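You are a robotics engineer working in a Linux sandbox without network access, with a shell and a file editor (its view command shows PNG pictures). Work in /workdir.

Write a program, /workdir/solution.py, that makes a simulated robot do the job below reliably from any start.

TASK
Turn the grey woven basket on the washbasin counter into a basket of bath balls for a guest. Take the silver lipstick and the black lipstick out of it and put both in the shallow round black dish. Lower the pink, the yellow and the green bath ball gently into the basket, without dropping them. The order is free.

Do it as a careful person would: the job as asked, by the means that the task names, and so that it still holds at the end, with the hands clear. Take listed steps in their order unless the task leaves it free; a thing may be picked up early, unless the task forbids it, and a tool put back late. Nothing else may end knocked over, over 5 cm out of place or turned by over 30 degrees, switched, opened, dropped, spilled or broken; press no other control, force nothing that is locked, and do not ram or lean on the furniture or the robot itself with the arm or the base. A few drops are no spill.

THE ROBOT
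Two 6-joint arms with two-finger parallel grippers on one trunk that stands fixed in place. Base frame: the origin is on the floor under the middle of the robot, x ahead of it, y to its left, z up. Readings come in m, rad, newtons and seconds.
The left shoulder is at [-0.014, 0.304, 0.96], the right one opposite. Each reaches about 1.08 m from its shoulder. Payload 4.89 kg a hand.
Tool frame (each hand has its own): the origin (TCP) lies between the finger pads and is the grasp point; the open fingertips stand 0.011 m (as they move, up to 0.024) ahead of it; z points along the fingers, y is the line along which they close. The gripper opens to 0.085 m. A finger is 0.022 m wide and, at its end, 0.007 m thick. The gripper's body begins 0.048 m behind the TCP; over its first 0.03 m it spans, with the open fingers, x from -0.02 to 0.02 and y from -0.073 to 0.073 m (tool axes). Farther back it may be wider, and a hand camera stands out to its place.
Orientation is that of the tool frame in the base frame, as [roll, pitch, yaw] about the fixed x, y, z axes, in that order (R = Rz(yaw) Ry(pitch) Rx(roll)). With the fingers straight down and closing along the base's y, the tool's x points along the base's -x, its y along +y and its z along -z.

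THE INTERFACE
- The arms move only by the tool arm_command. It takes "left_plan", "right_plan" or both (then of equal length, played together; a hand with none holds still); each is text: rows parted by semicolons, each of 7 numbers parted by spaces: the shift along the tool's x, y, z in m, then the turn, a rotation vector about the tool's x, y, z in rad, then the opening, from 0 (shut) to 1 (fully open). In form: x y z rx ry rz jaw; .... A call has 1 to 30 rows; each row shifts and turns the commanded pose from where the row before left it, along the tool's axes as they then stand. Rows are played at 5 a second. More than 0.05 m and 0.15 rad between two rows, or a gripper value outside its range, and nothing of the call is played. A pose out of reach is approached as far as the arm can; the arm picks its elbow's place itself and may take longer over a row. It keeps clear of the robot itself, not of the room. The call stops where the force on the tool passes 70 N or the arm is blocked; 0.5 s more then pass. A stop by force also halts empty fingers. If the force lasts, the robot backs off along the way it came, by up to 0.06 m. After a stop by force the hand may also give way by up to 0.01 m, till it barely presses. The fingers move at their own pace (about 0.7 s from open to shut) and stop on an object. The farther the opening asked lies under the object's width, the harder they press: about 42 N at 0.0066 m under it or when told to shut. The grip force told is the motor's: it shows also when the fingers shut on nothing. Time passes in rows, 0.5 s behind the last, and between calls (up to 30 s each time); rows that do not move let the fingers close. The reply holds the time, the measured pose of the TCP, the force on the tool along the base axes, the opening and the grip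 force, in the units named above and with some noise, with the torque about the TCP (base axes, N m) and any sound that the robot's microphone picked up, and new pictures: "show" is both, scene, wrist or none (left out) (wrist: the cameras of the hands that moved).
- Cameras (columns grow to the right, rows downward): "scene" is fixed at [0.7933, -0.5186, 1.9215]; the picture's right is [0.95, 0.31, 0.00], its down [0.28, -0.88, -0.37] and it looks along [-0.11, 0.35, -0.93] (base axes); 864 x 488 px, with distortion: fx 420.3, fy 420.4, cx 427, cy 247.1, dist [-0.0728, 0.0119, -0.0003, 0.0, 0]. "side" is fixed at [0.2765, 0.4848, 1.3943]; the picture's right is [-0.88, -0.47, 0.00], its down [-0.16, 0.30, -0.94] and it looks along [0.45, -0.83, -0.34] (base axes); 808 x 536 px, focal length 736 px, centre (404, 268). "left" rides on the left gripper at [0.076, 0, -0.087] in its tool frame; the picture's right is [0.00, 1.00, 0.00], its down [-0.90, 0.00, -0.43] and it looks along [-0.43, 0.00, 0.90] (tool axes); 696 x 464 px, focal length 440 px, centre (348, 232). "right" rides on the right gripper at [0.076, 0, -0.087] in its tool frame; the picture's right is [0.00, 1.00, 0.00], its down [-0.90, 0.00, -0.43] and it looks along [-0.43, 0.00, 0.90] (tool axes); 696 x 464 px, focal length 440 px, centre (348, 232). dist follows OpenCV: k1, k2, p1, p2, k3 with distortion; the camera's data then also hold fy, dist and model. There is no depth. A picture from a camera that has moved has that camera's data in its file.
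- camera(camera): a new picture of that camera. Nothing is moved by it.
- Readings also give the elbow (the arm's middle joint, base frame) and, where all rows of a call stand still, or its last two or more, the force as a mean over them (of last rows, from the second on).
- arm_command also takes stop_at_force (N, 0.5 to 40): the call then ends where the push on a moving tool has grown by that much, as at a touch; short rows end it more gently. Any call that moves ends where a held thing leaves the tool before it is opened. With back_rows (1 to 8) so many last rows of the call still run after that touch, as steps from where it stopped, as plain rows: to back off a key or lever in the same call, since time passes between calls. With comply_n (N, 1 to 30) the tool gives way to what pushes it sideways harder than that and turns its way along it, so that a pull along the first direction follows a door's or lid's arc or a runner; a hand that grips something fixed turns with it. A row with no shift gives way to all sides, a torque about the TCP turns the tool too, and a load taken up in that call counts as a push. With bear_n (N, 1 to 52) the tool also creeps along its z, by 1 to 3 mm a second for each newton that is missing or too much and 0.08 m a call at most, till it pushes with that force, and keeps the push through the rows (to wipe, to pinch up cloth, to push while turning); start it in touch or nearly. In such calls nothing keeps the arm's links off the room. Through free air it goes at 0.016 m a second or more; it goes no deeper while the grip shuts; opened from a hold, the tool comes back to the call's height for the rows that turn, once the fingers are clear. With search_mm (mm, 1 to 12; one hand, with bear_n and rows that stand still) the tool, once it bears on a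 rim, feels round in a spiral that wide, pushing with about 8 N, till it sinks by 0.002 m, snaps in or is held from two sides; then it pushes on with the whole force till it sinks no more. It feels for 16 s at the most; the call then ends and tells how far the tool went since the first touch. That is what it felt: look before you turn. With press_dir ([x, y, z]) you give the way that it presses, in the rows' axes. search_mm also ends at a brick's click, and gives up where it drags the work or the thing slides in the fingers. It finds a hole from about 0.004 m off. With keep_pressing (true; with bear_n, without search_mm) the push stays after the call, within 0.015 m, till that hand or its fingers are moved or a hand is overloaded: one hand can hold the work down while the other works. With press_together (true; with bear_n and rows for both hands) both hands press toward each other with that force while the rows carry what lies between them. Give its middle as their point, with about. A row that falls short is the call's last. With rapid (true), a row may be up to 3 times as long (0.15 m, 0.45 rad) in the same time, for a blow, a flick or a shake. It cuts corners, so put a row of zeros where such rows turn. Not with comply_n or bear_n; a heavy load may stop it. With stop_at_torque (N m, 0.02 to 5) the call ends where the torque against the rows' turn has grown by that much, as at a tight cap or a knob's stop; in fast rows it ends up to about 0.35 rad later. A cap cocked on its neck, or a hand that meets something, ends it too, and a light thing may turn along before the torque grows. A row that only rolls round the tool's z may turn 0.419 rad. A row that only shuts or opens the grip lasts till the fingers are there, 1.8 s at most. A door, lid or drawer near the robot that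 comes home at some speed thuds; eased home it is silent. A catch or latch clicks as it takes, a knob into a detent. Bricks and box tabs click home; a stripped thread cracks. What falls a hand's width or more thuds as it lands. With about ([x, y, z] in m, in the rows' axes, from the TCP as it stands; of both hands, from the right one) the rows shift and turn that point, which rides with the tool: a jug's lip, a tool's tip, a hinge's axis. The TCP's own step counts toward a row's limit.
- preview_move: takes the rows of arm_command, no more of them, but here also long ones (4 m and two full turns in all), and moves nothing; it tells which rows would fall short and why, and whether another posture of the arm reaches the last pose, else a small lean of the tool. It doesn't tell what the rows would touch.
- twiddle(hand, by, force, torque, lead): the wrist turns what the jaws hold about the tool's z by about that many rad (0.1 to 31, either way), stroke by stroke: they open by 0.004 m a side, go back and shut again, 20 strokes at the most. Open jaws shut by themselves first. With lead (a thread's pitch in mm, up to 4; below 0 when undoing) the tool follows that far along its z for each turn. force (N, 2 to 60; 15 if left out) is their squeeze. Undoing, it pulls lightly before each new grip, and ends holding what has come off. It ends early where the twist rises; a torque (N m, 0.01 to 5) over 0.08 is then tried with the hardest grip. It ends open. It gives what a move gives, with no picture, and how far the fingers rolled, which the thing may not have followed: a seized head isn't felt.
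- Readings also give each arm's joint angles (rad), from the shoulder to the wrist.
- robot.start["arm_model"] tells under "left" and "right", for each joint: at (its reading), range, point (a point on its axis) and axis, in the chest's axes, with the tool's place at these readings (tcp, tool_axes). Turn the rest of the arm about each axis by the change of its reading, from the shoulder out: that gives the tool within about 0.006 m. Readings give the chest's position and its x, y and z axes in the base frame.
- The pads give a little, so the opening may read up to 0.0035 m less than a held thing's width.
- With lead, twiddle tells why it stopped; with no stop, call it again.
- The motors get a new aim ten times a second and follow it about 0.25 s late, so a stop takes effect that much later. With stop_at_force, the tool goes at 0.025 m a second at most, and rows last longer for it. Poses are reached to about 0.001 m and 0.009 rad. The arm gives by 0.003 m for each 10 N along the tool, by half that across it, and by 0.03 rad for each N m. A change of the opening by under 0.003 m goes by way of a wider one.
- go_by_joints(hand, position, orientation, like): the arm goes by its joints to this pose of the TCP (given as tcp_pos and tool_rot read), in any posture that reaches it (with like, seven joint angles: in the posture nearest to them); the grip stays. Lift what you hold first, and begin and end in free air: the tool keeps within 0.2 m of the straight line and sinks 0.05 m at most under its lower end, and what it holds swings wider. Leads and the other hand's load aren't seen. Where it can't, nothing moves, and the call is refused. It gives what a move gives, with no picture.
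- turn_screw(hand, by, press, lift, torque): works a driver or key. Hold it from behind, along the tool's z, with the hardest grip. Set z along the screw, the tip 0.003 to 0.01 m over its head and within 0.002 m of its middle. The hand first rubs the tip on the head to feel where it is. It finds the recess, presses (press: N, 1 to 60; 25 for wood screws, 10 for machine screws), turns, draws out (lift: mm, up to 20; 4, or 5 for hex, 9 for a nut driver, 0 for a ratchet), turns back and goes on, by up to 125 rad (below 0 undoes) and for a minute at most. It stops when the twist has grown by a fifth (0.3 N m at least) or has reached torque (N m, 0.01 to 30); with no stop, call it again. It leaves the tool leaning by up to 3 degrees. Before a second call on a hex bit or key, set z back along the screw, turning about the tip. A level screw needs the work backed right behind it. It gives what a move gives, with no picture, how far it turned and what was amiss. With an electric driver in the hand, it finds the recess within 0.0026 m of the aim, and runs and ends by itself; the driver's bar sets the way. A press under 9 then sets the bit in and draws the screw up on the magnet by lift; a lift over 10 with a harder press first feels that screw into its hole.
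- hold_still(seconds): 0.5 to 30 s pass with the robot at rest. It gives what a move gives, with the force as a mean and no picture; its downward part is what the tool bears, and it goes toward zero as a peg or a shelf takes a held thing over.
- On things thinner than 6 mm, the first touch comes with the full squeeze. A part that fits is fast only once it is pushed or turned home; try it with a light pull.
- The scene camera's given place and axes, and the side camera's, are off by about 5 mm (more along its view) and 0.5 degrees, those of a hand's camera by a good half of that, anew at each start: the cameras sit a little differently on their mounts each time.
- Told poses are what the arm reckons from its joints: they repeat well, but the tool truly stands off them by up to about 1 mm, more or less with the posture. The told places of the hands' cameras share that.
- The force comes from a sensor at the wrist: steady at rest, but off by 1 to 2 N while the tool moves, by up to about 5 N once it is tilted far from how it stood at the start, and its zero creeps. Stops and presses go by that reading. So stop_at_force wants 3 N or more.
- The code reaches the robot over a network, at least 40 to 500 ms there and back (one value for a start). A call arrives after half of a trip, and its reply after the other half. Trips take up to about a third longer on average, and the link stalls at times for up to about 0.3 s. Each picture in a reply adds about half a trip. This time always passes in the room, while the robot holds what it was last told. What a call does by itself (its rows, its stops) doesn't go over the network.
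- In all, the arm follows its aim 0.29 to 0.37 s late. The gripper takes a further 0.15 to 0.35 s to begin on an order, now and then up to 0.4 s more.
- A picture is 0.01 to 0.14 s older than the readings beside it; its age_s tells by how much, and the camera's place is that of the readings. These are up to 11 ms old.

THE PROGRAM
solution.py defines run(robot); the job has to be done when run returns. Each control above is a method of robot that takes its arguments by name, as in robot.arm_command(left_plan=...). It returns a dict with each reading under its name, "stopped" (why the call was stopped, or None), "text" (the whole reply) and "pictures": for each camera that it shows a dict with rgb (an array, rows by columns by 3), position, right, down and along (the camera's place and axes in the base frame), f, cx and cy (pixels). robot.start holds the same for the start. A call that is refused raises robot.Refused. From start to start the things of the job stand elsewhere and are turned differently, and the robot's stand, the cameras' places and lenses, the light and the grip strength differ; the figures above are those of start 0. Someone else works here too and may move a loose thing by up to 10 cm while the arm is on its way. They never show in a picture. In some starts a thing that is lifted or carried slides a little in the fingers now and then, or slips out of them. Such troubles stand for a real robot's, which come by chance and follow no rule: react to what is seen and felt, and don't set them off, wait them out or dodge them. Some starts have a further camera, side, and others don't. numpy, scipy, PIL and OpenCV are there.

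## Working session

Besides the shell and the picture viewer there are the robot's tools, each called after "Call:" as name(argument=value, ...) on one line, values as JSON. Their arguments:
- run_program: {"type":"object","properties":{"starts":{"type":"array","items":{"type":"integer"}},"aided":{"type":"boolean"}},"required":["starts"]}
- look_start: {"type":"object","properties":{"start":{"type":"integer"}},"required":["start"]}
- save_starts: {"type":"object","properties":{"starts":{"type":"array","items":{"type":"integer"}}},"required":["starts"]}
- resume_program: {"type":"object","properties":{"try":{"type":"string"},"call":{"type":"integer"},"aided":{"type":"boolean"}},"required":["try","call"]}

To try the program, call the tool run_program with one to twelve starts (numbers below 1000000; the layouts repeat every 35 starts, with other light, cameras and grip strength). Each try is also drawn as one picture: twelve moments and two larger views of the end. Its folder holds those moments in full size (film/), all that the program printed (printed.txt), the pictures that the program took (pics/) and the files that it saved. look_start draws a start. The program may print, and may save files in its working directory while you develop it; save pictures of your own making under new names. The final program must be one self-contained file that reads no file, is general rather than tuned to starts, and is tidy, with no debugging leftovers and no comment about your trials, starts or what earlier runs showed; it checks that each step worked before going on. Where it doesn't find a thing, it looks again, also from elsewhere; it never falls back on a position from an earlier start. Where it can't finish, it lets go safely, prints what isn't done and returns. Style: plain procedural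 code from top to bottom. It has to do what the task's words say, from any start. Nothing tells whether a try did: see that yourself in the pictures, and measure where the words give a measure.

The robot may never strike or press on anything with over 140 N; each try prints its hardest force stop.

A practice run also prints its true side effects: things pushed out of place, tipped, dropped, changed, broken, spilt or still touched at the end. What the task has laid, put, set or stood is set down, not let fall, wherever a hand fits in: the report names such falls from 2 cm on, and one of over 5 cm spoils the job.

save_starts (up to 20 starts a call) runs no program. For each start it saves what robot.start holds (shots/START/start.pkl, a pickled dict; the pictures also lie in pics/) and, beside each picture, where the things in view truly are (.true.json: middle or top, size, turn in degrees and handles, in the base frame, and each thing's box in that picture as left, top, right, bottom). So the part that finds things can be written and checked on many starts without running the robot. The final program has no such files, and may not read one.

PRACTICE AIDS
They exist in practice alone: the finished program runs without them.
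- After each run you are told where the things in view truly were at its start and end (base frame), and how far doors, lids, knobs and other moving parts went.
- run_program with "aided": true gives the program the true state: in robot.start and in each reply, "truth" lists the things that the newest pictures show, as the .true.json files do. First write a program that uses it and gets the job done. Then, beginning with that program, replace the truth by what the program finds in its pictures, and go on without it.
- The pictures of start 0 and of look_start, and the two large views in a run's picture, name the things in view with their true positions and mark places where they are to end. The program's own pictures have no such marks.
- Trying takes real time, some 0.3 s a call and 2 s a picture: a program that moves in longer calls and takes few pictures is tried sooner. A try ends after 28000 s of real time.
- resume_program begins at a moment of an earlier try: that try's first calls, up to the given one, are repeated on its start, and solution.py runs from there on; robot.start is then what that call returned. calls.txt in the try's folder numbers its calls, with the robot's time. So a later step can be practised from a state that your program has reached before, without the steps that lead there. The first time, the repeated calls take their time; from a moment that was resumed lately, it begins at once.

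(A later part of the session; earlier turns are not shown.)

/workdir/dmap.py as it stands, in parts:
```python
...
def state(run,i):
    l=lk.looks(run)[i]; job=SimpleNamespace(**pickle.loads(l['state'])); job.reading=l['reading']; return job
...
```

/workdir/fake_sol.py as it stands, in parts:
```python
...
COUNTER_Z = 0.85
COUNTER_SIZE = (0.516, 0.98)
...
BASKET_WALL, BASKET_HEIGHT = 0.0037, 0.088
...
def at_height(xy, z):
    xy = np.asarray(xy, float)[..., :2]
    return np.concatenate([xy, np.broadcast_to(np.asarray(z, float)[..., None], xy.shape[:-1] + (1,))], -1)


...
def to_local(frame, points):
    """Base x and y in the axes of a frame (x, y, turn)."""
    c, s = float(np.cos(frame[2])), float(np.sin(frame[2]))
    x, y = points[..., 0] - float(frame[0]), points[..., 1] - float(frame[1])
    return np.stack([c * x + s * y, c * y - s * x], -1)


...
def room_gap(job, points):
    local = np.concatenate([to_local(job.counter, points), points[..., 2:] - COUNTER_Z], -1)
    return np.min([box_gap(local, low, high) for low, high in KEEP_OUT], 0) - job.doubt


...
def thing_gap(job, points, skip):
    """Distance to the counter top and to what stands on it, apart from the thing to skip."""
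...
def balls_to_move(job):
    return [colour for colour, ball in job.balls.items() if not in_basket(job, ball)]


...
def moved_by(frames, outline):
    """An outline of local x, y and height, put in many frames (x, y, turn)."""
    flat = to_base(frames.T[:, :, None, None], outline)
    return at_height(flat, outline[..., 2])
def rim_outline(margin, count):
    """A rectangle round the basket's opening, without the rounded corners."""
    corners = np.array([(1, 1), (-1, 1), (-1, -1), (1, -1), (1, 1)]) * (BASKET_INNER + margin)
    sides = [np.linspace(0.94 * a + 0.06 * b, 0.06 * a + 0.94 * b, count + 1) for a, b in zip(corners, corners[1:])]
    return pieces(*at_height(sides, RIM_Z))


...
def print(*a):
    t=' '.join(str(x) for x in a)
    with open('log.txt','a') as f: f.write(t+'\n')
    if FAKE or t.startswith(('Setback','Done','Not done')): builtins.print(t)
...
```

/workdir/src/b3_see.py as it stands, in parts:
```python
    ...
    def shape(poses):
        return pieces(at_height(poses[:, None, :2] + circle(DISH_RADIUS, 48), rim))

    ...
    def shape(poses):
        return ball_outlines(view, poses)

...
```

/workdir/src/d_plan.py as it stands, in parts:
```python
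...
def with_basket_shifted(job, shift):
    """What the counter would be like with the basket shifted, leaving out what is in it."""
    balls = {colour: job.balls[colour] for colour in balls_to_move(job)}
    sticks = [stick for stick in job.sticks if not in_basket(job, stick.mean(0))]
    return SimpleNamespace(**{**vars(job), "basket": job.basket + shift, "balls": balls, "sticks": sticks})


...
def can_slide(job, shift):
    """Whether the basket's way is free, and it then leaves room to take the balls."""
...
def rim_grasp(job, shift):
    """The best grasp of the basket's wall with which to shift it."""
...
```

```bash
cd /workdir && cat dmap.py && cat runs/031_start3528/printed.txt | tail -60 && tail -80 runs/031_start3528/log.txt
```

```text
import sys, pickle, time, lk
exec(''.join(open(f'src/{f}.py').read() for f in 'a_head b1_match b2_shapes b3_see c_robot d_plan e_task'.split()))
np.set_printoptions(precision=1,suppress=True,linewidth=200)
def state(run,i):
    l=lk.looks(run)[i]; job=SimpleNamespace(**pickle.loads(l['state'])); job.reading=l['reading']; return job
if __name__=='__main__':
    job=state(sys.argv[1],int(sys.argv[2])); job.failed_poses=[]; job.load=None
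    print('dish',job.dish,'counter',job.counter,'posts',np.round((np.array(job.posts)-job.dish)*1000))
    job.sticks=[]
    g=np.arange(-3,4)*.01; spots=job.dish+combinations(g,g)
    stick=np.array([[.8,.25,FLOOR_Z],[.8,.25,STICK_TOP_Z]])
    for hand in job.arms:
      for lean in np.radians([-56,-50,-44,-38,-32,-26,-18,-10,0,10,18,26,32,38,44,50,56]):
        turn=hand_turns([[0,0,lean]])[0]; place=stick[1]-.011*UP-(tip_ahead(2*STICK_RADIUS)-.011)*turn[:,2]
        load=stick_load(stick,place,turn)
        heading, spot = combinations(headings(72), np.arange(len(spots))).T; spot=spot.astype(int)
        turns = (Rotation.from_euler("z", heading[:, None]) * Rotation.align_vectors([UP], [load.up])[0]).as_matrix()
        lowest = np.min(load.spheres[:, :3] @ load.up - load.spheres[:, 3])
        places = at_height(spots[spot] - (turns @ load.spheres[:, :3].mean(0))[:, :2], DISH_FLOOR_Z - lowest)
        cost = rate(job, hand, places + 0.004 * UP, turns, .03, load.carry, 0.008, load.source, load.spheres).reshape(72,7,7)
        n=np.isfinite(cost).sum(0)
        if n.sum(): print(hand,round(np.degrees(lean)),'n',n.sum(),'min %.1f'%cost.min()); print('\n'.join(' '.join('%2d'%v if v else ' .' for v in r) for r in n[::-1,::-1]))
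Setback: the fingers met something in the basket
Not done: the basket is not back in its place
#178 t342.6 cpu66 arm l [0.7514, 0.2479, 0.9333] [-162.0, -11.0, 39.0] F [1.8, 0.1, 1.6] w 0.0539 
#179 t343.9 cpu66 arm l [0.7513, 0.2478, 0.9828] [-162.0, -12.0, 39.0] F [1.8, -0.2, 2.0] w 0.0539 
#180 t345.4 cpu66 arm l [0.6713, 0.2074, 0.9767] [-174.0, -11.0, 31.0] F [1.9, 0.0, 1.9] w 0.0539 
#181 t347.2 cpu66 arm l [0.716, 0.2453, 1.0306] [164.0, -15.0, 19.0] F [0.9, 0.4, 0.8] w 0.0539 
#182 camera left
    saw[34] s 1 di 5 s 1 b 2 bk 2 b 2 b 2 s 1 s 1 posts 2   0.4s
    freedom 45 shift [-0.06  -0.012] -> 178 10s
== shift_basket 
#183 t359.3 cpu77 arm l [0.716, 0.2453, 1.0305] [164.0, -15.0, 19.0] F [1.2, 0.6, 1.0] w 0.018 
#184 t361.0 cpu77 arm l [0.7099, 0.1934, 1.0823] [-175.0, -25.0, 17.0] F [2.4, 0.6, 1.7] w 0.018 
#185 t363.9 cpu77 arm l [0.8083, 0.2243, 0.9826] [180.0, -20.0, 91.0] F [2.0, 0.5, 3.0] w 0.018 
#186 camera left
    saw[35] s 1 di 2 s 1 b 2 bk 2 b 1 b 1 s 1 s 1 posts 2   0.4s
#187 t365.4 cpu77 arm l [0.8081, 0.2244, 0.9826] [180.0, -20.0, 91.0] F [2.2, 0.3, 2.5] w 0.018 
#188 t367.5 cpu77 arm l [0.8083, 0.2234, 0.951] [180.0, -20.0, 91.0] F [2.0, 0.4, 2.2] w 0.018 
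#189 t368.8 cpu77 arm l [0.8082, 0.2235, 0.9462] [180.0, -20.0, 91.0] F [2.0, 0.5, 2.7] w 0.018 
#190 t370.3 cpu77 arm l [0.8082, 0.2235, 0.9461] [180.0, -20.0, 91.0] F [2.3, 0.6, 2.5] w 0.004 
#191 t375.2 cpu77 arm l [0.7476, 0.211, 0.9468] [180.0, -20.0, 91.0] F [2.9, 0.8, 2.1] w 0.004 
#192 t376.7 cpu77 arm l [0.7476, 0.211, 0.9467] [180.0, -20.0, 91.0] F [2.4, 0.6, 1.8] w 0.018 
#193 t377.8 cpu77 arm l [0.7475, 0.2107, 0.9828] [180.0, -20.0, 91.0] F [2.1, 0.5, 2.2] w 0.018 
#194 t379.2 cpu77 arm l [0.6963, 0.1554, 1.0403] [180.0, -30.0, 90.0] F [2.8, 1.0, 2.2] w 0.018 
#195 camera left
    saw[36] s 1 di 2 s 1 b 2 bk 2 b 1 b 1 s 1 s 1 posts 2   0.3s
    freedom 178 shift [-0.048 -0.024] -> 351 10s
== shift_basket 
#196 t393.5 cpu88 arm l [0.4551, 0.3272, 1.2112] [-180.0, -0.0, 180.0] F [0.8, 0.4, 1.8] w 0.018 
#197 t395.4 cpu88 arm r [0.387, -0.0307, 1.1958] [180.0, -0.0, -180.0] F [-0.1, -0.1, -0.5] w 0.0177 
#198 t398.4 cpu88 arm r [0.6962, 0.1566, 0.9821] [-180.0, -0.0, -179.0] F [-0.2, -0.6, -0.6] w 0.0177 
#199 camera right
    saw[37] s 1 di 2 b 2 bk 2 b 0 b 1 s 1 s 1 posts 2   0.3s
#200 t399.8 cpu88 arm r [0.6961, 0.1568, 0.9823] [-180.0, 0.0, -179.0] F [-0.2, -0.5, -0.5] w 0.0177 
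#201 t401.9 cpu88 arm r [0.6963, 0.1561, 0.9527] [-180.0, 0.0, -179.0] F [-0.2, 0.1, 0.3] w 0.0177 
#202 t403.2 cpu88 arm r [0.6962, 0.1571, 0.948] [-180.0, -0.0, -179.0] F [-0.1, -0.5, 0.0] w 0.0177 
#203 t404.9 cpu88 arm r [0.6963, 0.1571, 0.9481] [-180.0, -0.0, -179.0] F [0.0, -0.4, 0.0] w 0.004 
#204 t409.2 cpu88 arm r [0.6481, 0.1327, 0.9493] [-180.0, 0.0, -179.0] F [0.5, -0.3, -0.3] w 0.004 
#205 t411.4 cpu88 arm r [0.6481, 0.1327, 0.9498] [-180.0, 0.0, -179.0] F [0.2, 0.0, -0.2] w 0.018 
#206 t412.5 cpu88 arm r [0.6482, 0.1327, 0.9835] [-180.0, 0.0, -179.0] F [0.1, -0.3, -0.8] w 0.018 
#207 t415.7 cpu88 arm r [0.6561, 0.1606, 1.0542] [180.0, -15.0, 105.0] F [0.2, 0.0, -0.6] w 0.018 
#208 camera right
    saw[38] s 1 di 2 b 2 bk 2 b 1 b 0 s 1 s 1 posts 2   0.3s
== pick_up plan_ball
    basket_place right [0.6685 0.1885 0.9154] lean 0 cost 14.27 lift 22.2  0.1s
    basket_place left [0.6651 0.1875 0.913 ] lean 12 cost 13.38 lift 20.2  0.1s
    plan_ball left [0.6261 0.3603 0.8856] lean 38 cost 8.05   1.0s
#209 t420.5 cpu90 arm r [0.3864, -0.0312, 1.1949] [180.0, 0.0, 180.0] F [0.5, -0.3, -0.1] w 0.018 
#210 t423.9 cpu90 arm l [0.6262, 0.36, 0.983] [-153.0, 27.0, -99.0] F [3.0, 0.5, 2.1] w 0.018 
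#211 t426.0 cpu90 arm l [0.626, 0.36, 0.9831] [-153.0, 27.0, -99.0] F [2.9, 0.8, 2.0] w 0.0704 
#212 camera left
    saw[39] s 1 di 2 b 2 bk 2 b 1 b 0 s 1 s 1 posts 2   0.3s
    basket_place left [0.6651 0.1875 0.913 ] lean 12 cost 12.99 lift 20.2  0.1s
    basket_place right [0.6686 0.1865 0.9154] lean 0 cost 14.28 lift 22.2  0.1s
    plan_ball left [0.6265 0.3602 0.8856] lean 38 cost 6.04   0.9s
#213 t428.2 cpu91 arm l [0.6269, 0.3603, 0.9828] [-153.0, 27.0, -99.0] F [3.0, 0.6, 2.1] w 0.0704 
#214 t432.7 cpu91 arm l [0.6269, 0.3612, 0.8899] [-152.0, 27.0, -99.0] F [3.0, 0.8, 2.0] w 0.0704 
#215 t434.0 cpu91 arm l [0.627, 0.3612, 0.8862] [-152.0, 27.0, -99.0] F [3.5, 1.1, 1.9] w 0.0704 
#216 t436.2 cpu91 arm l [0.6269, 0.3611, 0.8863] [-152.0, 27.0, -99.0] F [3.3, 0.9, 1.9] w 0.0499 
#217 t437.7 cpu91 arm l [0.627, 0.361, 0.9155] [-152.0, 27.0, -99.0] F [2.9, 0.7, 1.0] w 0.0499 
#218 t439.4 cpu91 arm l [0.6271, 0.3609, 1.0037] [-152.0, 27.0, -99.0] F [2.6, 0.7, 1.1] w 0.0499 
== put_ball
    basket_place left [0.6651 0.1875 0.913 ] lean 12 cost 13.60 lift 20.2  0.1s
#219 t443.3 cpu91 arm l [0.6611, 0.1871, 1.0029] [180.0, 12.0, 163.0] F [1.4, 0.6, 0.8] w 0.0499 
#220 camera left
    saw[40] s 1 di 2 bk 0 b 1 b 2 s 1 s 1 posts 2   0.3s
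    basket_place left [0.6666 0.1878 0.913 ] lean 12 cost 13.10 lift 20.2  0.1s
#221 t444.6 cpu92 arm l [0.6625, 0.1874, 1.0027] [180.0, 12.0, 163.0] F [1.4, 0.7, 0.9] w 0.0499 
#222 t447.6 cpu92 arm l [0.6627, 0.1874, 0.9486] [180.0, 12.0, 163.0] F [0.9, -0.1, 0.7] w 0.0499 
#223 t449.3 cpu92 arm l [0.6663, 0.188, 0.9252] [180.0, 12.0, 163.0] F [1.3, 0.5, 1.2] w 0.0499 
#224 t451.4 cpu92 arm l [0.6666, 0.1879, 0.9127] [180.0, 12.0, 163.0] F [0.9, -0.2, 1.8] w 0.0499 
#225 t453.3 cpu92 arm l [0.6666, 0.1879, 0.9127] [180.0, 12.0, 163.0] F [1.1, 0.8, 1.7] w 0.0539 
#226 t454.8 cpu92 arm l [0.6668, 0.1878, 0.9421] [180.0, 12.0, 163.0] F [1.0, 0.6, 1.4] w 0.0539 
#227 t456.1 cpu92 arm l [0.6666, 0.1879, 0.9823] [180.0, 12.0, 163.0] F [1.2, 0.7, 1.1] w 0.0539 
#228 t458.0 cpu92 arm l [0.6664, 0.1547, 1.0307] [165.0, -14.0, 153.0] F [1.4, 0.5, 2.0] w 0.0539 
#229 camera left
    saw[41] s 1 di 2 b 5 bk 1 b 0 b 1 s 1 s 1 posts 2   0.4s
== survey
#230 t463.1 cpu93 arm l [0.7902, 0.2448, 1.1843] [180.0, -15.0, 45.0] F [1.4, 0.2, 1.6] w 0.0539 
#231 camera left
    saw[42] s 2 di 1 s 2 b 7 bk 1 b 0 b 13 s 2 s 2 posts 2   0.3s
#232 t470.2 cpu95 arm l [0.4556, 0.3274, 1.2105] [-180.0, 0.0, 180.0] F [1.1, 0.4, 2.2] w 0.0539 
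Not done: the basket is not back in its place
```

```bash
cd /workdir && cat src/a_head.py src/c_robot.py
```

```text
"""Empty the basket of its two lipsticks into the dish, then lower the three bath balls into it.

The counter is found in the fixed camera's picture and the loose things with a hand camera. Each
grasp, set-down and path is chosen by a search that keeps hand and arm clear of the room, and each
is looked at again just before it is made and checked afterwards. Lengths are in m, angles in rad.
"""
from functools import lru_cache
from types import SimpleNamespace

import cv2
import numpy as np
from scipy.optimize import linear_sum_assignment
from scipy.sparse.csgraph import dijkstra
from scipy.spatial.distance import cdist
from scipy.spatial.transform import Rotation

UP = np.array([0.0, 0.0, 1.0])

# The furniture, in the counter's own frame: the origin is its back corner at the side wall,
# u points toward the mirror, v toward the side wall, and heights count from its top.
COUNTER_Z = 0.85
COUNTER_SIZE = (0.516, 0.98)
BASIN_MIDDLE, BASIN_RADII, BASIN_RIM = (-0.256, -0.489), (0.238, 0.270), 0.02
KEEP_OUT = np.array([
    [[0.0, -2.0, -1.0], [1.0, 2.0, 2.0]],         # mirror wall
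    [[-0.36, 0.0, -1.0], [1.0, 2.0, 2.0]],        # side wall
    [[-1.2, -2.0, -1.0], [1.0, -0.96, 2.0]],      # far wall
    [[-0.555, 0.0, -1.0], [0.0, 2.0, 0.235]],     # shelf
    [[-0.48, -0.01, 0.22], [0.0, 2.0, 0.45]],     # what stands on the shelf
    [[-0.88, 0.10, 0.48], [0.0, 2.0, 2.0]],       # water heater
    [[-0.09, -0.33, 0.0], [0.0, 0.0, 0.195]],     # toiletries along the mirror
    [[-0.21, -0.53, 0.0], [0.0, -0.45, 0.13]],    # tap
], np.float32)

# The things of the job.
BASKET_INNER = np.array([0.0595, 0.0495])         # half length and half width
BASKET_WALL, BASKET_HEIGHT = 0.0037, 0.088
FLOOR_Z, RIM_Z = COUNTER_Z + 0.004, COUNTER_Z + BASKET_HEIGHT
DISH_RADIUS, DISH_HEIGHT, POST_RADIUS, POST_HEIGHT = 0.0545, 0.022, 0.0045, 0.125
POST_PLACES = DISH_RADIUS * np.c_[np.cos(np.radians(range(0, 360, 3))), np.sin(np.radians(range(0, 360, 3)))]
BALL_RADIUS, BALL_MIDDLE = 0.025, 0.022           # a ball stands on a small flat
BALL_PROFILE = ((-1, -0.6, -0.35, 0, 0.33, 0.6, 1), (0.024, 0.0277, 0.0271, 0.0248, 0.0238, 0.0248, 0.024))
STICK_RADIUS, STICK_LENGTH, CAP_RADIUS, CAP_LENGTH = 0.0105, 0.072, 0.0102, 0.044
STICK_TOP_Z = FLOOR_Z + STICK_LENGTH
STICK_SPACING = 0.031                             # nearer than this, the square bases of two lipsticks may touch
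DISH_FLOOR_Z = COUNTER_Z + 0.005
BALL_TINTS = {"pink": (0.07, -0.17), "yellow": (-0.02, 0.08), "green": (-0.17, -0.045)}      # log R/G and G/B
COLOURS = tuple(BALL_TINTS)
SPOTS = (np.arange(-17, 18) * 0.002, np.arange(-12, 13) * 0.002)      # places for a ball along and across the basket
CORNER_SPOTS = np.array([(1, 1), (1, -1), (-1, 1), (-1, -1)]) * (BASKET_INNER - BALL_RADIUS)
SURVEY_POINTS = [(-0.29, -0.14, 0.44), (-0.16, -0.15, 0.32), (-0.42, -0.13, 0.3), (-0.4, -0.35, 0.4), (-0.3, -0.8, 0.4)]

BLURS = (1, 1.6, 3, 6)                            # edges are matched at these tolerances, in pixels
GLARE = np.log(238)                               # a brighter pixel has lost its tint

# The hand.
FULL_OPENING = 0.085
CAMERA_PLACE = np.array([0.076, 0.0, -0.087])
STICK_OPENINGS, BALL_OPENINGS = (0.034, 0.028), (0.07, 0.06)
RELEASE_OPENING, RIM_OPENING = 0.054, 0.018
BALL_GRIP = 0.004                                 # how far the fingertips reach past a ball's middle
EMPTY_HOVER, BALL_HOVER, STICK_HOVER = RIM_Z + 0.045, RIM_Z + 0.065, RIM_Z + 0.09
LIFT_STEP = 0.00025                               # heights over the basket's floor are tabulated in these steps
ROOMY, SMALL_SHIFT = 450, 0.04                    # ways to let go that are plenty; a shift that needn't be undone
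ROOM_MARGIN, ARM_MARGIN, PATH_MARGIN = 0.008, 0.012, 0.008


class Setback(Exception):
    """A step did not work out; the job looks again and goes on from what it sees."""


def unit(v):
    return v / np.linalg.norm(v, axis=-1, keepdims=True)


def at_height(xy, z):
    xy = np.asarray(xy, float)[..., :2]
    return np.concatenate([xy, np.broadcast_to(np.asarray(z, float)[..., None], xy.shape[:-1] + (1,))], -1)


def apart(a, b):
    """Distance as seen from above."""
    return np.linalg.norm(np.asarray(a)[..., :2] - np.asarray(b)[..., :2], axis=-1)


def to_local(frame, points):
    """Base x and y in the axes of a frame (x, y, turn)."""
    c, s = float(np.cos(frame[2])), float(np.sin(frame[2]))
    x, y = points[..., 0] - float(frame[0]), points[..., 1] - float(frame[1])
    return np.stack([c * x + s * y, c * y - s * x], -1)


def to_base(frame, points):
    c, s = np.cos(frame[2]), np.sin(frame[2])
    points = np.asarray(points, float)
    x, y = points[..., 0], points[..., 1]
    return np.stack([frame[0] + c * x - s * y, frame[1] + s * x + c * y], -1)


def combinations(*values):
    return np.stack(np.meshgrid(*values, indexing="ij"), -1).reshape(-1, len(values))


def ring(count):
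    angles = np.arange(count) * 2 * np.pi / count
    return np.stack([np.cos(angles), np.sin(angles)], -1)


def stands(stick):
    """Whether a lipstick, given by its bottom and its top, is upright."""
    return stick[1, 2] - stick[0, 2] > 0.9 * STICK_LENGTH


def in_basket(job, point):
    return job.basket is not None and np.all(np.abs(to_local(job.basket, point)) < BASKET_INNER + BASKET_WALL / 2, -1)


def sticks_in_basket(job):
    return any(in_basket(job, stick.mean(0)) for stick in job.sticks)


def in_dish(job, point):
    return job.dish is not None and apart(point, job.dish) < DISH_RADIUS - 0.008


# ---------------------------------------------------------------- the robot's shape and reach

def finger_joint(width):
    """Sideways place and height behind the TCP of the joint that carries a finger."""
    side = width / 2 + 0.0075
    return side, 0.0775 - np.sqrt(0.0575 ** 2 - (side - 0.0132) ** 2)


def tip_ahead(width):
    return 0.0445 - finger_joint(width)[1]


@lru_cache(maxsize=None)
def finger_points(width):
    """Points along the outer edges of both fingers and their links, in the tool frame."""
    side, joint = finger_joint(width)
    swing = np.arcsin(0.037 / 0.0575) - np.arcsin((side - 0.0132) / 0.0575)
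    crank = (0.0371 + 0.0315 * np.cos(swing) + 0.0038 * np.sin(swing),
             0.0835 - 0.0315 * np.sin(swing) + 0.0038 * np.cos(swing))
    pad, tip = width / 2, -tip_ahead(width)
    outer = [(0.011, pad, tip), (0.011, pad + 0.0065, tip), (0.011, pad + 0.0125, tip + 0.006),
             (0.011, pad + 0.0125, tip + 0.037), (0.0135, pad + 0.0145, tip + 0.039),
             (0.0135, side + 0.021, joint + 0.001), (0.0135, side + 0.0242, joint + 0.0055), (0.0135, *crank)]
    inner = [(0.0195, side + 0.0055, joint - 0.004), (0.0195, 0.019, 0.074)]
    back = [(0.0, y, h) for _, y, h in outer[1:4]]
    points = []
    for line, spacing in ((outer, 0.0035), (back, 0.006), (inner, 0.012)):
        for a, b in zip(line, line[1:]):
            count = int(np.linalg.norm(np.subtract(a, b)) / spacing) + 1
            points.extend(np.linspace(a, b, count, endpoint=False))
        points.append(line[-1])
    return np.unique(np.concatenate([np.array(points) * (sx, sy, -1) for sx in (1, -1) for sy in (1, -1)]), axis=0)


def hand_spheres(width):
    """The whole hand as rows of x, y, z and radius in the tool frame."""
    fingers = finger_points(round(width, 4))
    body = [(0, y, -h, r) for y, h, r in ((0, 0.066, 0.02), (0.022, 0.08, 0.023), (-0.022, 0.08, 0.023))]
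    body += [(0, 0, -h, 0.041) for h in (0.115, 0.14, 0.165)]
    body += [(-0.042, y, -h, 0.019) for y in (-0.008, 0.008) for h in (0.092, 0.112)]
    body += [(0.08, 0, -0.1, 0.024), (0.05, 0, -0.115, 0.012)]
    return np.vstack([np.c_[fingers, np.zeros(len(fingers))], body])


def read_arm(start, hand):
    """Link lengths from the arm's model. The left arm is handled as the mirror image of a right one."""
    model = start["arm_model"][hand]
    point, axis = np.array(model["point"]), np.array(model["axis"])
    mirror = np.array([1.0, 1.0 if hand == "right" else -1.0, 1.0])
    offsets = (point - point[0]) @ axis[1] * mirror[1]
    return SimpleNamespace(
        mirror=mirror, base=(point[0] + start["chest position"]) * mirror,
        upper_offset=offsets[1], fore_offset=offsets[3], wrist_offset=offsets[5],
        upper=np.linalg.norm(np.cross(point[3] - point[1], axis[1])), fore=np.linalg.norm(point[4] - point[3]),
        wrist=abs((point[6] - point[5]) @ axis[5]), tool=abs((model["tcp"] - point[5]) @ axis[6]),
        limits=np.array(model["range"])[[0, 1, 3, 4, 5, 6]])


def resting_spheres(start, hand):
    """An arm as it stands at the start, as rows of x, y, z and radius."""
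    model, (place, turn) = start["arm_model"][hand], measured_pose(start, hand)
    point, axis = np.array(model["point"]) + start["chest position"], np.array(model["axis"][1])
    chain = [point[1], point[3] + (point[1] - point[3]) @ axis * axis, *point[3:], place - 0.1 * turn[:, 2]]
    links = [np.c_[np.linspace(a, b, count), np.full(count, radius)] for a, b, (radius, count)
             in zip(chain, chain[1:], [(0.064, 5), (0.064, 2), (0.044, 7), (0.042, 3), (0.042, 3), (0.042, 2)])]
    return np.vstack(links + [np.r_[place - 0.05 * turn[:, 2], 0.11]]).astype(np.float32)


def starts_as_modelled(start, hand, arm):
    """Whether an arm starts with its shoulder and elbow as posture has them; only such an arm is worked with."""
    joints = posture(arm, *(part[None] for part in measured_pose(start, hand)))[0][0]
    return np.allclose(np.abs(joints[:3]), np.abs(start[hand + "_joint angles"])[[0, 1, 3]], atol=0.1)


def wrist_axes(arm, places, pointing):
    """For mirrored tool places and directions: wrist centre, arm heading, arm plane's normal, wrist link."""
    centre = places - arm.tool * pointing
    away = centre - arm.base
    heading = np.arctan2(away[:, 1], away[:, 0]) - np.arcsin(np.minimum(arm.wrist_offset / apart(centre, arm.base), 1))
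    normal = np.stack([-np.sin(heading), np.cos(heading), 0 * heading], -1)
    return centre, heading, normal, unit(np.cross(pointing, normal))


def posture(arm, places, turns):
    """Joint angles, whether they are usable, and the arm as spheres, for many tool poses."""
    pointing, across = turns[:, :, 2] * arm.mirror, turns[:, :, 0] * arm.mirror
    centre, heading, normal, link = wrist_axes(arm, places * arm.mirror, pointing)
    ahead = np.cross(normal, UP)
    wrist = centre - arm.wrist * link
    out, up = np.sum((wrist - arm.base) * ahead, -1), wrist[:, 2] - arm.base[2]
    bend = np.arccos(np.clip((out ** 2 + up ** 2 - arm.upper ** 2 - arm.fore ** 2) / (2 * arm.upper * arm.fore), -1, 1))
    lift = np.arctan2(out, up) - np.arctan2(arm.fore * np.sin(bend), arm.upper + arm.fore * np.cos(bend))
    dip = np.arctan2(-link[:, 2], np.sum(link * ahead, -1))
    swing = np.arccos(np.clip(np.sum(pointing * normal, -1), -1, 1))
    roll = np.arctan2(np.sum(across * np.cross(link, pointing), -1), -np.sum(across * link, -1))
    joints = np.stack([heading, lift, bend, lift + bend - dip, swing, roll], -1)
    usable = np.all((joints > arm.limits[:, 0] + 0.12) & (joints < arm.limits[:, 1] - 0.12), -1)
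    usable &= (bend > 0.25) & (np.sin(swing) > 0.4)
    upper = arm.upper * (np.sin(lift)[:, None] * ahead + np.cos(lift)[:, None] * UP)
    shoulder, elbow = arm.base + arm.upper_offset * normal, arm.base + upper + arm.fore_offset * normal
    fore_end = wrist + (arm.fore_offset - arm.wrist_offset) * normal
    links = [(shoulder, shoulder + upper, 0.064, 6), (shoulder + upper, elbow, 0.064, 3),
             (elbow, fore_end, 0.044, 10), (fore_end - 0.02 * normal, wrist, 0.042, 5),
             (wrist - 0.02 * link, centre, 0.042, 4), (centre - 0.02 * pointing, centre + 0.05 * pointing, 0.042, 3)]
    spheres = np.concatenate([np.linspace(a, b, count, axis=1) for a, b, _, count in links], 1) * arm.mirror
    radii = np.concatenate([[radius] * count for _, _, radius, count in links])
    return joints, usable, spheres, radii


def rolled(arm, places, pointing, roll):
    """Tool orientations from the fingers' direction and the angle of the last joint."""
    mirrored = pointing * arm.mirror
    link = wrist_axes(arm, places * arm.mirror, mirrored)[3]
    across = (np.sin(roll)[:, None] * np.cross(link, mirrored) - np.cos(roll)[:, None] * link) * arm.mirror
    return np.stack([across, np.cross(pointing, across), pointing], -1)


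def hand_turns(angles):
    """Fingers-down orientations for rows of heading of the tool's x, lean about its x and lean about its y."""
    return Rotation.from_euler("ZXY", np.asarray(angles) + (0, np.pi, 0)).as_matrix()


def placed(places, turns, points):
    """Tool frame points in the base frame for many poses."""
    return (places[:, None] + points @ turns.transpose(0, 2, 1)).astype(np.float32)


# ---------------------------------------------------------------- clearances

def box_gap(points, low, high):
    return np.linalg.norm(np.maximum(np.maximum(low - points, points - high), 0), axis=-1)


def upright_gap(sideways, above):
    """Distance to an upright body, from the distances to its outline and over its top."""
    return np.hypot(np.maximum(sideways, 0), np.maximum(above, 0)) + np.minimum(np.maximum(sideways, above), 0)


def rod_gap(points, a, b):
    along = np.clip((points - a) @ (b - a) / np.sum((b - a) ** 2), 0, 1)
    return np.linalg.norm(points - a - along[..., None] * (b - a), axis=-1)


def room_gap(job, points):
    local = np.concatenate([to_local(job.counter, points), points[..., 2:] - COUNTER_Z], -1)
    return np.min([box_gap(local, low, high) for low, high in KEEP_OUT], 0) - job.doubt


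def basin_gap(job, points):
    scaled = (to_local(job.counter, points) - BASIN_MIDDLE) / BASIN_RADII
    return (np.linalg.norm(scaled, axis=-1) - 1) * min(BASIN_RADII)


def thing_gap(job, points, skip):
    """Distance to the counter top and to what stands on it, apart from the thing to skip."""
    height = points[..., 2] - COUNTER_Z
    gaps = [upright_gap(-COUNTER_SIZE[0] - to_local(job.counter, points)[..., 0], height),
            upright_gap(basin_gap(job, points), height - BASIN_RIM)]
    if job.basket is not None and skip is not job.basket:
        beyond = np.max(np.abs(to_local(job.basket, points)) - BASKET_INNER - BASKET_WALL / 2, -1)
        gaps += [upright_gap(np.abs(beyond) - BASKET_WALL / 2, height - BASKET_HEIGHT),
                 upright_gap(beyond, points[..., 2] - FLOOR_Z)]
    if job.dish is not None:
        gaps.append(upright_gap(np.abs(apart(points, job.dish) - DISH_RADIUS) - 0.003, height - DISH_HEIGHT))
        gaps += [upright_gap(apart(points, post) - POST_RADIUS - 0.004, height - POST_HEIGHT - 0.005)
                 for post in job.posts]
    gaps += [np.linalg.norm(points - ball, axis=-1) - BALL_RADIUS for ball in job.balls.values()
             if ball is not skip and not (skip is job.basket and in_basket(job, ball))]
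    for stick in job.sticks:
        if stick is not skip:
            inset = unit(stick[1] - stick[0]) * 0.007
            gaps.append(rod_gap(points, stick[0] + inset, stick[1] - inset) - STICK_RADIUS - 0.001)
    return np.min(gaps, 0)


def clearance(job, hand, places, turns, width, skip=None, load=()):
    """For many poses: slack toward the room and the other arm (below 0 where unusable), and gap to the things."""
    slack, gap = np.full(len(places), -1.0), np.full(len(places), -1.0)
    _, usable, spheres, radii = posture(job.arms[hand], places, turns)
    body = np.vstack([hand_spheres(width), *load])
    own = hand_spheres(width)
    coarse = own[(own[:, 3] > 0) | (np.arange(len(own)) % 3 == 0)]
    other = job.resting[hand]
    for rows in np.array_split(np.flatnonzero(usable), usable.sum() // 500 + 1):
        arm = spheres[rows].astype(np.float32)
        between = cdist(arm.reshape(-1, 3), other[:, :3]) - other[:, 3]
        between = between.min(1, initial=1).reshape(arm.shape[:2]) - radii
        slack[rows] = np.minimum(np.min(room_gap(job, arm) - radii, 1) - ARM_MARGIN, between.min(1) - 0.04)
        rows, arm = rows[slack[rows] > -0.02], arm[slack[rows] > -0.02]
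        room = room_gap(job, placed(places[rows], turns[rows], coarse[:, :3])) - coarse[:, 3]
        slack[rows] = np.minimum(slack[rows], room.min(1) - ROOM_MARGIN)
        slack[rows] = np.minimum(slack[rows], np.min(thing_gap(job, arm[:, 9:], skip) - radii[9:], 1) - ARM_MARGIN)
        rows = rows[slack[rows] > -0.02]
        gap[rows] = np.min(thing_gap(job, placed(places[rows], turns[rows], body[:, :3]), skip) - body[:, 3], 1)
    return slack, gap


def strain(job, hand, places, turns, slack):
    """Cost of poses for being near the room or the end of reach, far from the present pose, or like a failed one."""
    arm = job.arms[hand]
    joints = posture(arm, places, turns)[0]
    now = posture(arm, *(part[None] for part in job.aim[hand]))[0][0]
    cost = 40 * np.maximum(0.02 - slack, 0) + 1.5 * np.maximum(0.6 - joints[:, 2], 0)
    cost += 0.08 * np.abs(joints[:, 5] - now[5]) + 0.5 * (hand != job.hand)
    cost += 0.4 * (np.einsum("nij,ij->n", turns, job.aim[hand][1]) < 2.997)
    for place, turn in job.failed_poses:
        cost += (apart(places, place) < 0.012) & (np.einsum("nij,ij->n", turns, turn) > 2.85)
    return np.where(slack >= 0, cost, np.inf)


def rate(job, hand, places, turns, width, hover, wanted, skip=None, load=()):
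    """Cost of working at poses that are reached straight down from the hover height; wanted is a roomy gap."""
    cost = np.full(len(places), np.inf)
    slack, gap = clearance(job, hand, places, turns, width, skip, load)
    rows = np.flatnonzero((slack >= 0) & (gap > -0.0005))
    above = clearance(job, hand, at_height(places[rows], hover), turns[rows], width, skip, load)[0]
    cost[rows] = strain(job, hand, places[rows], turns[rows], np.minimum(slack[rows], above))
    return cost + 4 * np.maximum(1 - gap / wanted, 0) ** 2


# ---------------------------------------------------------------- moving

def measured_pose(reading, hand):
    turn = Rotation.from_euler("xyz", reading[hand + "_tool_rot"]).as_matrix()
    return np.array(reading[hand + "_tcp_pos"], float), turn


def straight(arm, a, b, step, turn_step):
    """Poses along the straight way from pose a to pose b, with the last joint turning evenly."""
    rolls = posture(arm, np.array([a[0], b[0]]), np.array([a[1], b[1]]))[0][:, 5]
    fine = np.linspace(0, 1, 9)
    for _ in range(2):
        places = a[0] + fine[:, None] * (b[0] - a[0])
        pointing = unit(a[1][:, 2] + fine[:, None] * (b[1][:, 2] - a[1][:, 2]))
        turns = rolled(arm, places, pointing, rolls[0] + fine * (rolls[1] - rolls[0]))
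        sweep = Rotation.from_matrix(turns[:-1].transpose(0, 2, 1) @ turns[1:]).magnitude().max() * (len(fine) - 1)
        fine = np.linspace(0, 1, int(max(np.linalg.norm(b[0] - a[0]) / step, sweep / turn_step)) + 2)
    return places, turns


def command(job, hand, rows, **options):
    jaw = np.clip(job.width[hand] / FULL_OPENING, 0, 1)
    plan = "; ".join(" ".join("%.5f" % value for value in (*row, jaw)) for row in rows)
    try:
        job.reading = job.robot.arm_command(**{hand + "_plan": plan}, **options)
    except job.robot.Refused as refusal:
        raise Setback("a move was refused: %s" % refusal)
    return job.reading["stopped"]


def move(job, place, turn=None, step=0.04, touch=None):
    """Move the working hand straight to a pose. With touch (N), stop at contact; tells if it stopped.

    Rows count from the commanded pose, which is not told: it is tracked, and drawn toward the readings.
    """
    hand = job.hand
    start = job.aim[hand]
    goal = job.goal = (place, start[1] if turn is None else turn)
    places, turns = straight(job.arms[hand], start, goal, step, 0.12)
    back = turns[:-1].transpose(0, 2, 1)
    shifts = np.einsum("nij,nj->ni", back, np.diff(places, axis=0))
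    rows = np.c_[shifts, Rotation.from_matrix(back @ turns[1:]).as_rotvec()]
    options = {"stop_at_force": touch} if touch else {}
    for first in range(0, len(rows), 30):
        stopped = command(job, hand, rows[first:first + 30], **options)
        reached = measured_pose(job.reading, hand)
        if stopped or np.linalg.norm(reached[0] - places[min(first + 30, len(rows))]) > 0.006:
            job.aim[hand] = reached
            if not touch:
                raise Setback("a move ended early: %s" % (stopped or "the hand fell short"))
            return True
    job.aim[hand] = ((goal[0] + reached[0]) / 2, Rotation.from_matrix([goal[1], reached[1]]).mean().as_matrix())
    return False


def set_opening(job, width):
    """Open or shut the working hand and return the width that it then reads."""
    job.width[job.hand] = width
    command(job, job.hand, [[0] * 6] * 2)
    return job.reading[job.hand + "_opening"]


def travel(job, place, turn):
    """Take the working hand to a pose in free air, by way of other poses where the straight way isn't clear."""
    hand, arm = job.hand, job.arms[job.hand]
    width = job.reading[hand + "_opening"] if job.load else job.width[hand]
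    load = job.load.spheres if job.load else ()
    ends = np.array([job.aim[hand][0], place]), np.array([job.aim[hand][1], turn])
    rolls = posture(arm, *ends)[0][:, 5]
    random = np.random.default_rng(0)
    share = np.r_[[0, 1] * 3, random.random(150)]
    shift = np.vstack([np.outer([0.02, 0.02, 0.05, 0.05, 0.1, 0.1], UP), random.normal((0, 0, 0.05), 0.08, (150, 3))])
    places = ends[0][0] + share[:, None] * (ends[0][1] - ends[0][0]) + shift
    pointing = ends[1][0, :, 2] + share[:, None] * (ends[1][1, :, 2] - ends[1][0, :, 2])
    pointing[6:] += random.normal(0, 0.15, (150, 3))
    share[6:] = np.clip(share[6:] + random.normal(0, 0.4, 150), 0, 1)
    turns = rolled(arm, places, unit(pointing), rolls[0] + share * (rolls[1] - rolls[0]))
    places, turns = np.vstack([ends[0], places]), np.vstack([ends[1], turns])
    slack, gap = clearance(job, hand, places, turns, width, load=load)
    keep = np.r_[0, 1, 2 + np.flatnonzero((slack[2:] > 0) & (gap[2:] > PATH_MARGIN))[:50]]
    places, turns, slack, gap = places[keep], turns[keep], slack[keep], gap[keep]
    rolls = posture(arm, places, turns)[0][:, 5]
    length = np.linalg.norm(places[:, None] - places, axis=-1) + 0.03 * np.abs(rolls[:, None] - rolls) + 0.03
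    clear = set()
    for _ in range(300):
        total, before = dijkstra(length, indices=0, return_predecessors=True)
        if not np.isfinite(total[1]):
            break
        route = [1]
        while route[0] != 0:
            route.insert(0, before[route[0]])
        for a, b in zip(route, route[1:]):
            if (a, b) not in clear:
                way = straight(arm, (places[a], turns[a]), (places[b], turns[b]), 0.01, 0.1)
                way_slack, way_gap = clearance(job, hand, *way, width, load=load)
                if (way_slack.min() < min(0, slack[a], slack[b]) - 0.002
                        or way_gap.min() < min(PATH_MARGIN, gap[a], gap[b]) - 0.001):
                    length[a, b] = length[b, a] = 0
                    break
                clear.add((a, b))
        else:
            for node in route[1:]:
                move(job, places[node], turns[node], step=0.03 if job.load else 0.04)
            return
    raise Setback("no clear way for the %s hand" % hand)


def take_over(job, hand):
    """Make this the working hand; the other one first goes back to where it began."""
    if hand != job.hand:
        travel(job, *job.home[job.hand])
        job.hand = hand
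```

```bash
cd /workdir && cat > /tmp/r1.py <<'E'
from dmap import *
np.set_printoptions(precision=3,suppress=True,linewidth=200)
for i in (41,42):
    job=state('031_start3528',i)
    print('look',i,'basket',job.basket,'slides',job.slides,'failed',len(job.failed_poses))
    print(' stations',np.array(job.stations))
    print(' dish',job.dish,'balls',job.balls,'counter',job.counter, 'to move',balls_to_move(job))
    for share in (1,.6):
        for st in job.stations:
            shift=at_height(share*(st-job.basket),0)
            after = with_basket_shifted(job, shift)
            frames = np.linspace(job.basket, after.basket, 6)
            walls = at_height(moved_by(frames, rim_outline(BASKET_WALL, 12))[:, :, 0], COUNTER_Z + 0.015)
            g=[thing_gap(after, walls, after.basket), room_gap(job, walls), to_local(job.counter, walls)[..., 0] + COUNTER_SIZE[0] - 0.01]
            print(share,shift,can_slide(job,shift),rim_grasp(job,shift).cost,[np.shape(x) for x in g],[x.min(-1) for x in g])
E
PYTHONPATH=. python /tmp/r1.py
```

```text
Traceback (most recent call last):
  File "/tmp/r1.py", line 1, in <module>
    from dmap import *
  File "/workdir/dmap.py", line 1, in <module>
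    import sys, pickle, time, lk
  File "/workdir/lk.py", line 1, in <module>
    import pickle, numpy as np, cv2, sys, glob, tl
ModuleNotFoundError: No module named 'cv2'
```

```bash
cd /workdir && for r in runs/031_start{1008,2128,3528,3563,3598,3633,3668,3703}; do echo "=== $r"; grep -E "freedom|^== |Setback|Done|Not done|basket_place.*lift" $r/log.txt | awk '/basket_place/{last=$0; next} /^== put_ball/{pb=1} /^== /{ if(prev=="put_ball") print "      " lastprev; } {print} {if($1=="==") prev=$2; lastprev=last}' | cut -c1-110 | tr '\n' '|' | sed 's/  */ /g' | fold -w 220; echo; done
```

```text
=== runs/031_start1008
== survey| freedom 4 shift [-0.024 -0.012] -> 12 5s|== shift_basket | freedom 10 2s|== pick_up plan_stick|== put_stick| freedom 10 2s|== pick_up plan_stick|== put_stick| freedom 10 2s|== pick_up plan_stick|== survey|== p
ut_stick| freedom 8 shift [ 0.012 -0.012] -> 18 3s|== shift_basket |== recover |Setback: no clear pose to slide the basket|== survey| freedom 10 shift [ 0.012 -0.012] -> 18 3s|== shift_basket |== recover |Setback: no cle
ar pose to slide the basket|== survey| freedom 8 3s|== pick_up plan_ball|== put_ball| freedom 6 shift [-0.012 -0.012] -> 31 4s| basket_place left [0.7721 0.2696 0.9122] lean 30 cost 14.03 lift 21.2 0.1s|== shift_basket |
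== survey|== make_room |== make_room |== pick_up plan_ball|== put_ball| basket_place right [0.7601 0.2331 0.9176] lean 36 cost 36.72 lift 27.8 0.1s|== pick_up plan_ball|== put_ball| basket_place right [0.7488 0.2221 0.92
87] lean 24 cost 39.35 lift 37.0 0.1s|== survey|Done: the lipsticks are in the dish, the balls in the basket.|
=== runs/031_start2128
== survey| freedom 4 shift [-0.024 -0.012] -> 12 6s|== shift_basket | freedom 10 shift [ 0.024 -0.012] -> 16 3s|== shift_basket | freedom 12 2s|== pick_up plan_stick|== put_stick| freedom 12 2s|== pick_up plan_stick|== p
ut_stick| freedom 18 3s|== pick_up plan_stick|== put_stick| freedom 18 3s|== pick_up plan_ball|== put_ball| freedom 18 shift [-0.036 -0. ] -> 35 4s| basket_place left [0.7994 0.2552 0.9101] lean 27 cost 11.07 lift 18.8 0
.1s|== shift_basket | freedom 38 3s|== make_room | freedom 34 4s|== pick_up plan_ball|== put_ball| freedom 34 shift [-0.072 -0.025] -> 262 9s| basket_place left [0.7528 0.2181 0.9229] lean 24 cost 50.51 lift 31.2 0.1s|==
 shift_basket |== make_room |== pick_up plan_ball|== put_ball| basket_place right [0.7031 0.1994 0.9055] lean 22 cost 6.30 lift 13.5 0.1s|== shift_basket |== survey|Done: the lipsticks are in the dish, the balls in the b
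asket.|
=== runs/031_start3528
== survey| freedom 4 shift [ 0. -0.012] -> 12 5s|== shift_basket | freedom 10 3s|== pick_up plan_stick|== put_stick| freedom 10 2s|== pick_up plan_stick|== put_stick| freedom 8 2s|== pick_up plan_stick|== put_stick| free
dom 8 2s|== pick_up plan_ball|== put_ball| freedom 8 shift [-0.036 -0. ] -> 18 3s| basket_place left [0.8012 0.267 0.9101] lean 27 cost 11.52 lift 18.8 0.1s|== shift_basket | freedom 18 3s|== make_room |== survey| freedo
m 39 2s|== make_room | freedom 41 3s|== make_room |== recover |Setback: the fingers met something in the basket|== survey| freedom 41 3s|== make_room | freedom 47 3s|== make_room | freedom 47 3s|== pick_up plan_ball|== p
ut_ball| freedom 45 shift [-0.06 -0.012] -> 178 10s| basket_place left [0.7516 0.248 0.9035] lean 22 cost 22.05 lift 11.5 0.2s|== shift_basket | freedom 178 shift [-0.048 -0.024] -> 351 10s|== shift_basket |== pick_up pl
an_ball|== put_ball| basket_place right [0.6686 0.1865 0.9154] lean 0 cost 14.28 lift 22.2 0.1s|== survey|Not done: the basket is not back in its place|
=== runs/031_start3563
== survey| freedom 4 shift [-0.024 -0.012] -> 10 5s|== shift_basket |== recover |Setback: no clear pose to slide the basket|== survey| freedom 4 shift [ 0. -0.012] -> 8 2s|== shift_basket | freedom 8 2s|== pick_up plan_s
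tick|== put_stick| freedom 8 2s|== pick_up plan_stick|== put_stick| freedom 8 2s|== pick_up plan_stick|== put_stick| freedom 8 3s|== pick_up plan_ball|== put_ball| freedom 8 shift [-0.036 -0. ] -> 25 4s| basket_place lef
t [0.7992 0.2631 0.9101] lean 27 cost 11.54 lift 18.8 0.1s|== shift_basket | freedom 30 2s|== make_room | freedom 53 3s|== make_room | freedom 103 1s|== make_room | freedom 103 3s|== make_room | freedom 101 2s|== pick_up
 plan_ball|== put_ball| freedom 118 shift [-0.072 -0.025] -> 396 11s| basket_place right [0.7285 0.2149 0.9119] lean 24 cost 20.80 lift 20.2 0.1s|== shift_basket |== recover |Setback: no clear pose to slide the basket|==
 survey|== make_room |== pick_up plan_ball|== put_ball| basket_place right [0.7451 0.2375 0.9088] lean 25 cost 9.61 lift 17.2 0.1s|== shift_basket |== survey|Done: the lipsticks are in the dish, the balls in the basket.|
=== runs/031_start3598
== survey| freedom 4 shift [-0.012 -0.012] -> 8 6s|== shift_basket | freedom 8 2s|== pick_up plan_stick|== put_stick| freedom 8 2s|== pick_up plan_stick|== put_stick| freedom 8 shift [-0.012 -0. ] -> 10 5s|== shift_baske
t | freedom 10 shift [ 0.012 -0.012] -> 18 6s|== shift_basket | freedom 18 4s|== pick_up plan_stick|== put_stick| freedom 22 4s|== pick_up plan_stick|== put_stick| freedom 22 2s|== pick_up plan_ball|== put_ball| freedom 
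18 shift [-0.024 -0. ] -> 30 5s| basket_place left [0.7812 0.2527 0.9035] lean 22 cost 5.23 lift 11.5 0.2s|== shift_basket |== make_room |== make_room |== pick_up plan_ball|== put_ball| basket_place right [0.7575 0.2463 
0.9088] lean 25 cost 21.81 lift 17.2 0.1s|== pick_up plan_ball|== put_ball| basket_place right [0.7743 0.2172 0.9273] lean 36 cost 40.84 lift 37.5 0.1s|== shift_basket |== survey|Done: the lipsticks are in the dish, the 
balls in the basket.|
=== runs/031_start3633
== survey| freedom 4 shift [-0.024 -0.012] -> 10 5s|== shift_basket |== recover |Setback: no clear pose to slide the basket|== survey| freedom 4 shift [ 0. -0.012] -> 8 2s|== shift_basket | freedom 8 2s|== pick_up plan_s
tick|== put_stick| freedom 8 2s|== pick_up plan_stick|== put_stick| freedom 8 2s|== pick_up plan_stick|== put_stick| freedom 8 2s|== pick_up plan_ball|== put_ball| freedom 6 shift [-0.036 -0.012] -> 30 5s| basket_place l
eft [0.8009 0.2666 0.9101] lean 27 cost 11.36 lift 18.8 0.1s|== shift_basket | freedom 33 3s|== make_room | freedom 34 3s|== make_room | freedom 34 3s|== make_room | freedom 34 3s|== make_room | freedom 35 3s|== pick_up 
plan_ball|== put_ball| freedom 39 shift [-0.072 -0.013] -> 214 8s| basket_place left [0.7528 0.2188 0.9229] lean 24 cost 50.11 lift 31.2 0.1s|== shift_basket |== make_room |== pick_up plan_ball|== put_ball| basket_place 
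right [0.704 0.2372 0.9094] lean 13 cost 8.74 lift 16.8 0.1s|== shift_basket |== survey|Done: the lipsticks are in the dish, the balls in the basket.|
=== runs/031_start3668
== survey| freedom 4 shift [-0.012 -0.012] -> 8 5s|== shift_basket |== recover |Setback: no clear pose to slide the basket|== survey| freedom 4 shift [-0.024 -0.012] -> 10 4s|== shift_basket | freedom 8 2s|== pick_up pla
n_stick|== put_stick| freedom 8 2s|== pick_up plan_stick|== put_stick| freedom 10 2s|== pick_up plan_stick|== put_stick| freedom 10 2s|== pick_up plan_ball|== put_ball| freedom 10 shift [-0.012 0. ] -> 18 3s| basket_plac
e left [0.7787 0.2658 0.9101] lean 27 cost 11.37 lift 18.8 0.1s|== shift_basket | freedom 18 3s|== make_room | freedom 18 3s|== make_room |== recover |Setback: the fingers met something in the basket|== survey| freedom 3
9 3s|== make_room |== recover |Setback: the fingers met something in the basket|== survey| freedom 42 3s|== make_room |== recover |Setback: the fingers met something in the basket|== survey| freedom 43 3s|== make_room | 
freedom 52 2s|== make_room | freedom 56 3s|== make_room | freedom 56 3s|== make_room | freedom 56 3s|== pick_up plan_ball|== put_ball| freedom 56 shift [-0.072 -0.012] -> 281 10s| basket_place left [0.7427 0.2462 0.9035]
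 lean 22 cost 22.92 lift 11.5 0.2s|== shift_basket |== pick_up plan_ball|== put_ball| basket_place right [0.6907 0.2089 0.9107] lean 24 cost 11.40 lift 19.0 0.1s|== recover |Setback: the ball could not be lowered nearer 
than 23 mm to the basket's floor|== survey|== put_ball| basket_place right [0.6894 0.2072 0.9107] lean 24 cost 10.59 lift 19.0 0.1s|== shift_basket |== survey|Done: the lipsticks are in the dish, the balls in the basket.
|
=== runs/031_start3703
== survey| freedom 4 shift [-0.012 -0.012] -> 8 5s|== shift_basket | freedom 8 2s|== pick_up plan_stick|== put_stick| freedom 8 3s|== pick_up plan_stick|== put_stick| freedom 8 3s|== pick_up plan_stick|== put_stick| free
dom 8 3s|== pick_up plan_ball|== put_ball| freedom 8 shift [-0.024 -0. ] -> 18 4s| basket_place left [0.7902 0.2633 0.9101] lean 27 cost 11.35 lift 18.8 0.1s|== shift_basket | freedom 19 3s|== make_room | freedom 20 3s|=
= make_room | freedom 19 shift [ 0. -0.012] -> 35 4s|== shift_basket | freedom 37 3s|== pick_up plan_ball|== put_ball| freedom 39 shift [-0.072 -0.012] -> 231 9s| basket_place right [0.7566 0.2312 0.9176] lean 36 cost 33
.76 lift 27.8 0.1s|== shift_basket |== make_room |== pick_up plan_ball|== recover |Setback: the fingers met something on the way down|== survey|== pick_up plan_ball|== put_ball| basket_place left [0.7077 0.239 0.9122] le
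an 22 cost 13.81 lift 20.2 0.2s|== shift_basket |== survey|Done: the lipsticks are in the dish, the balls in the basket.|
```

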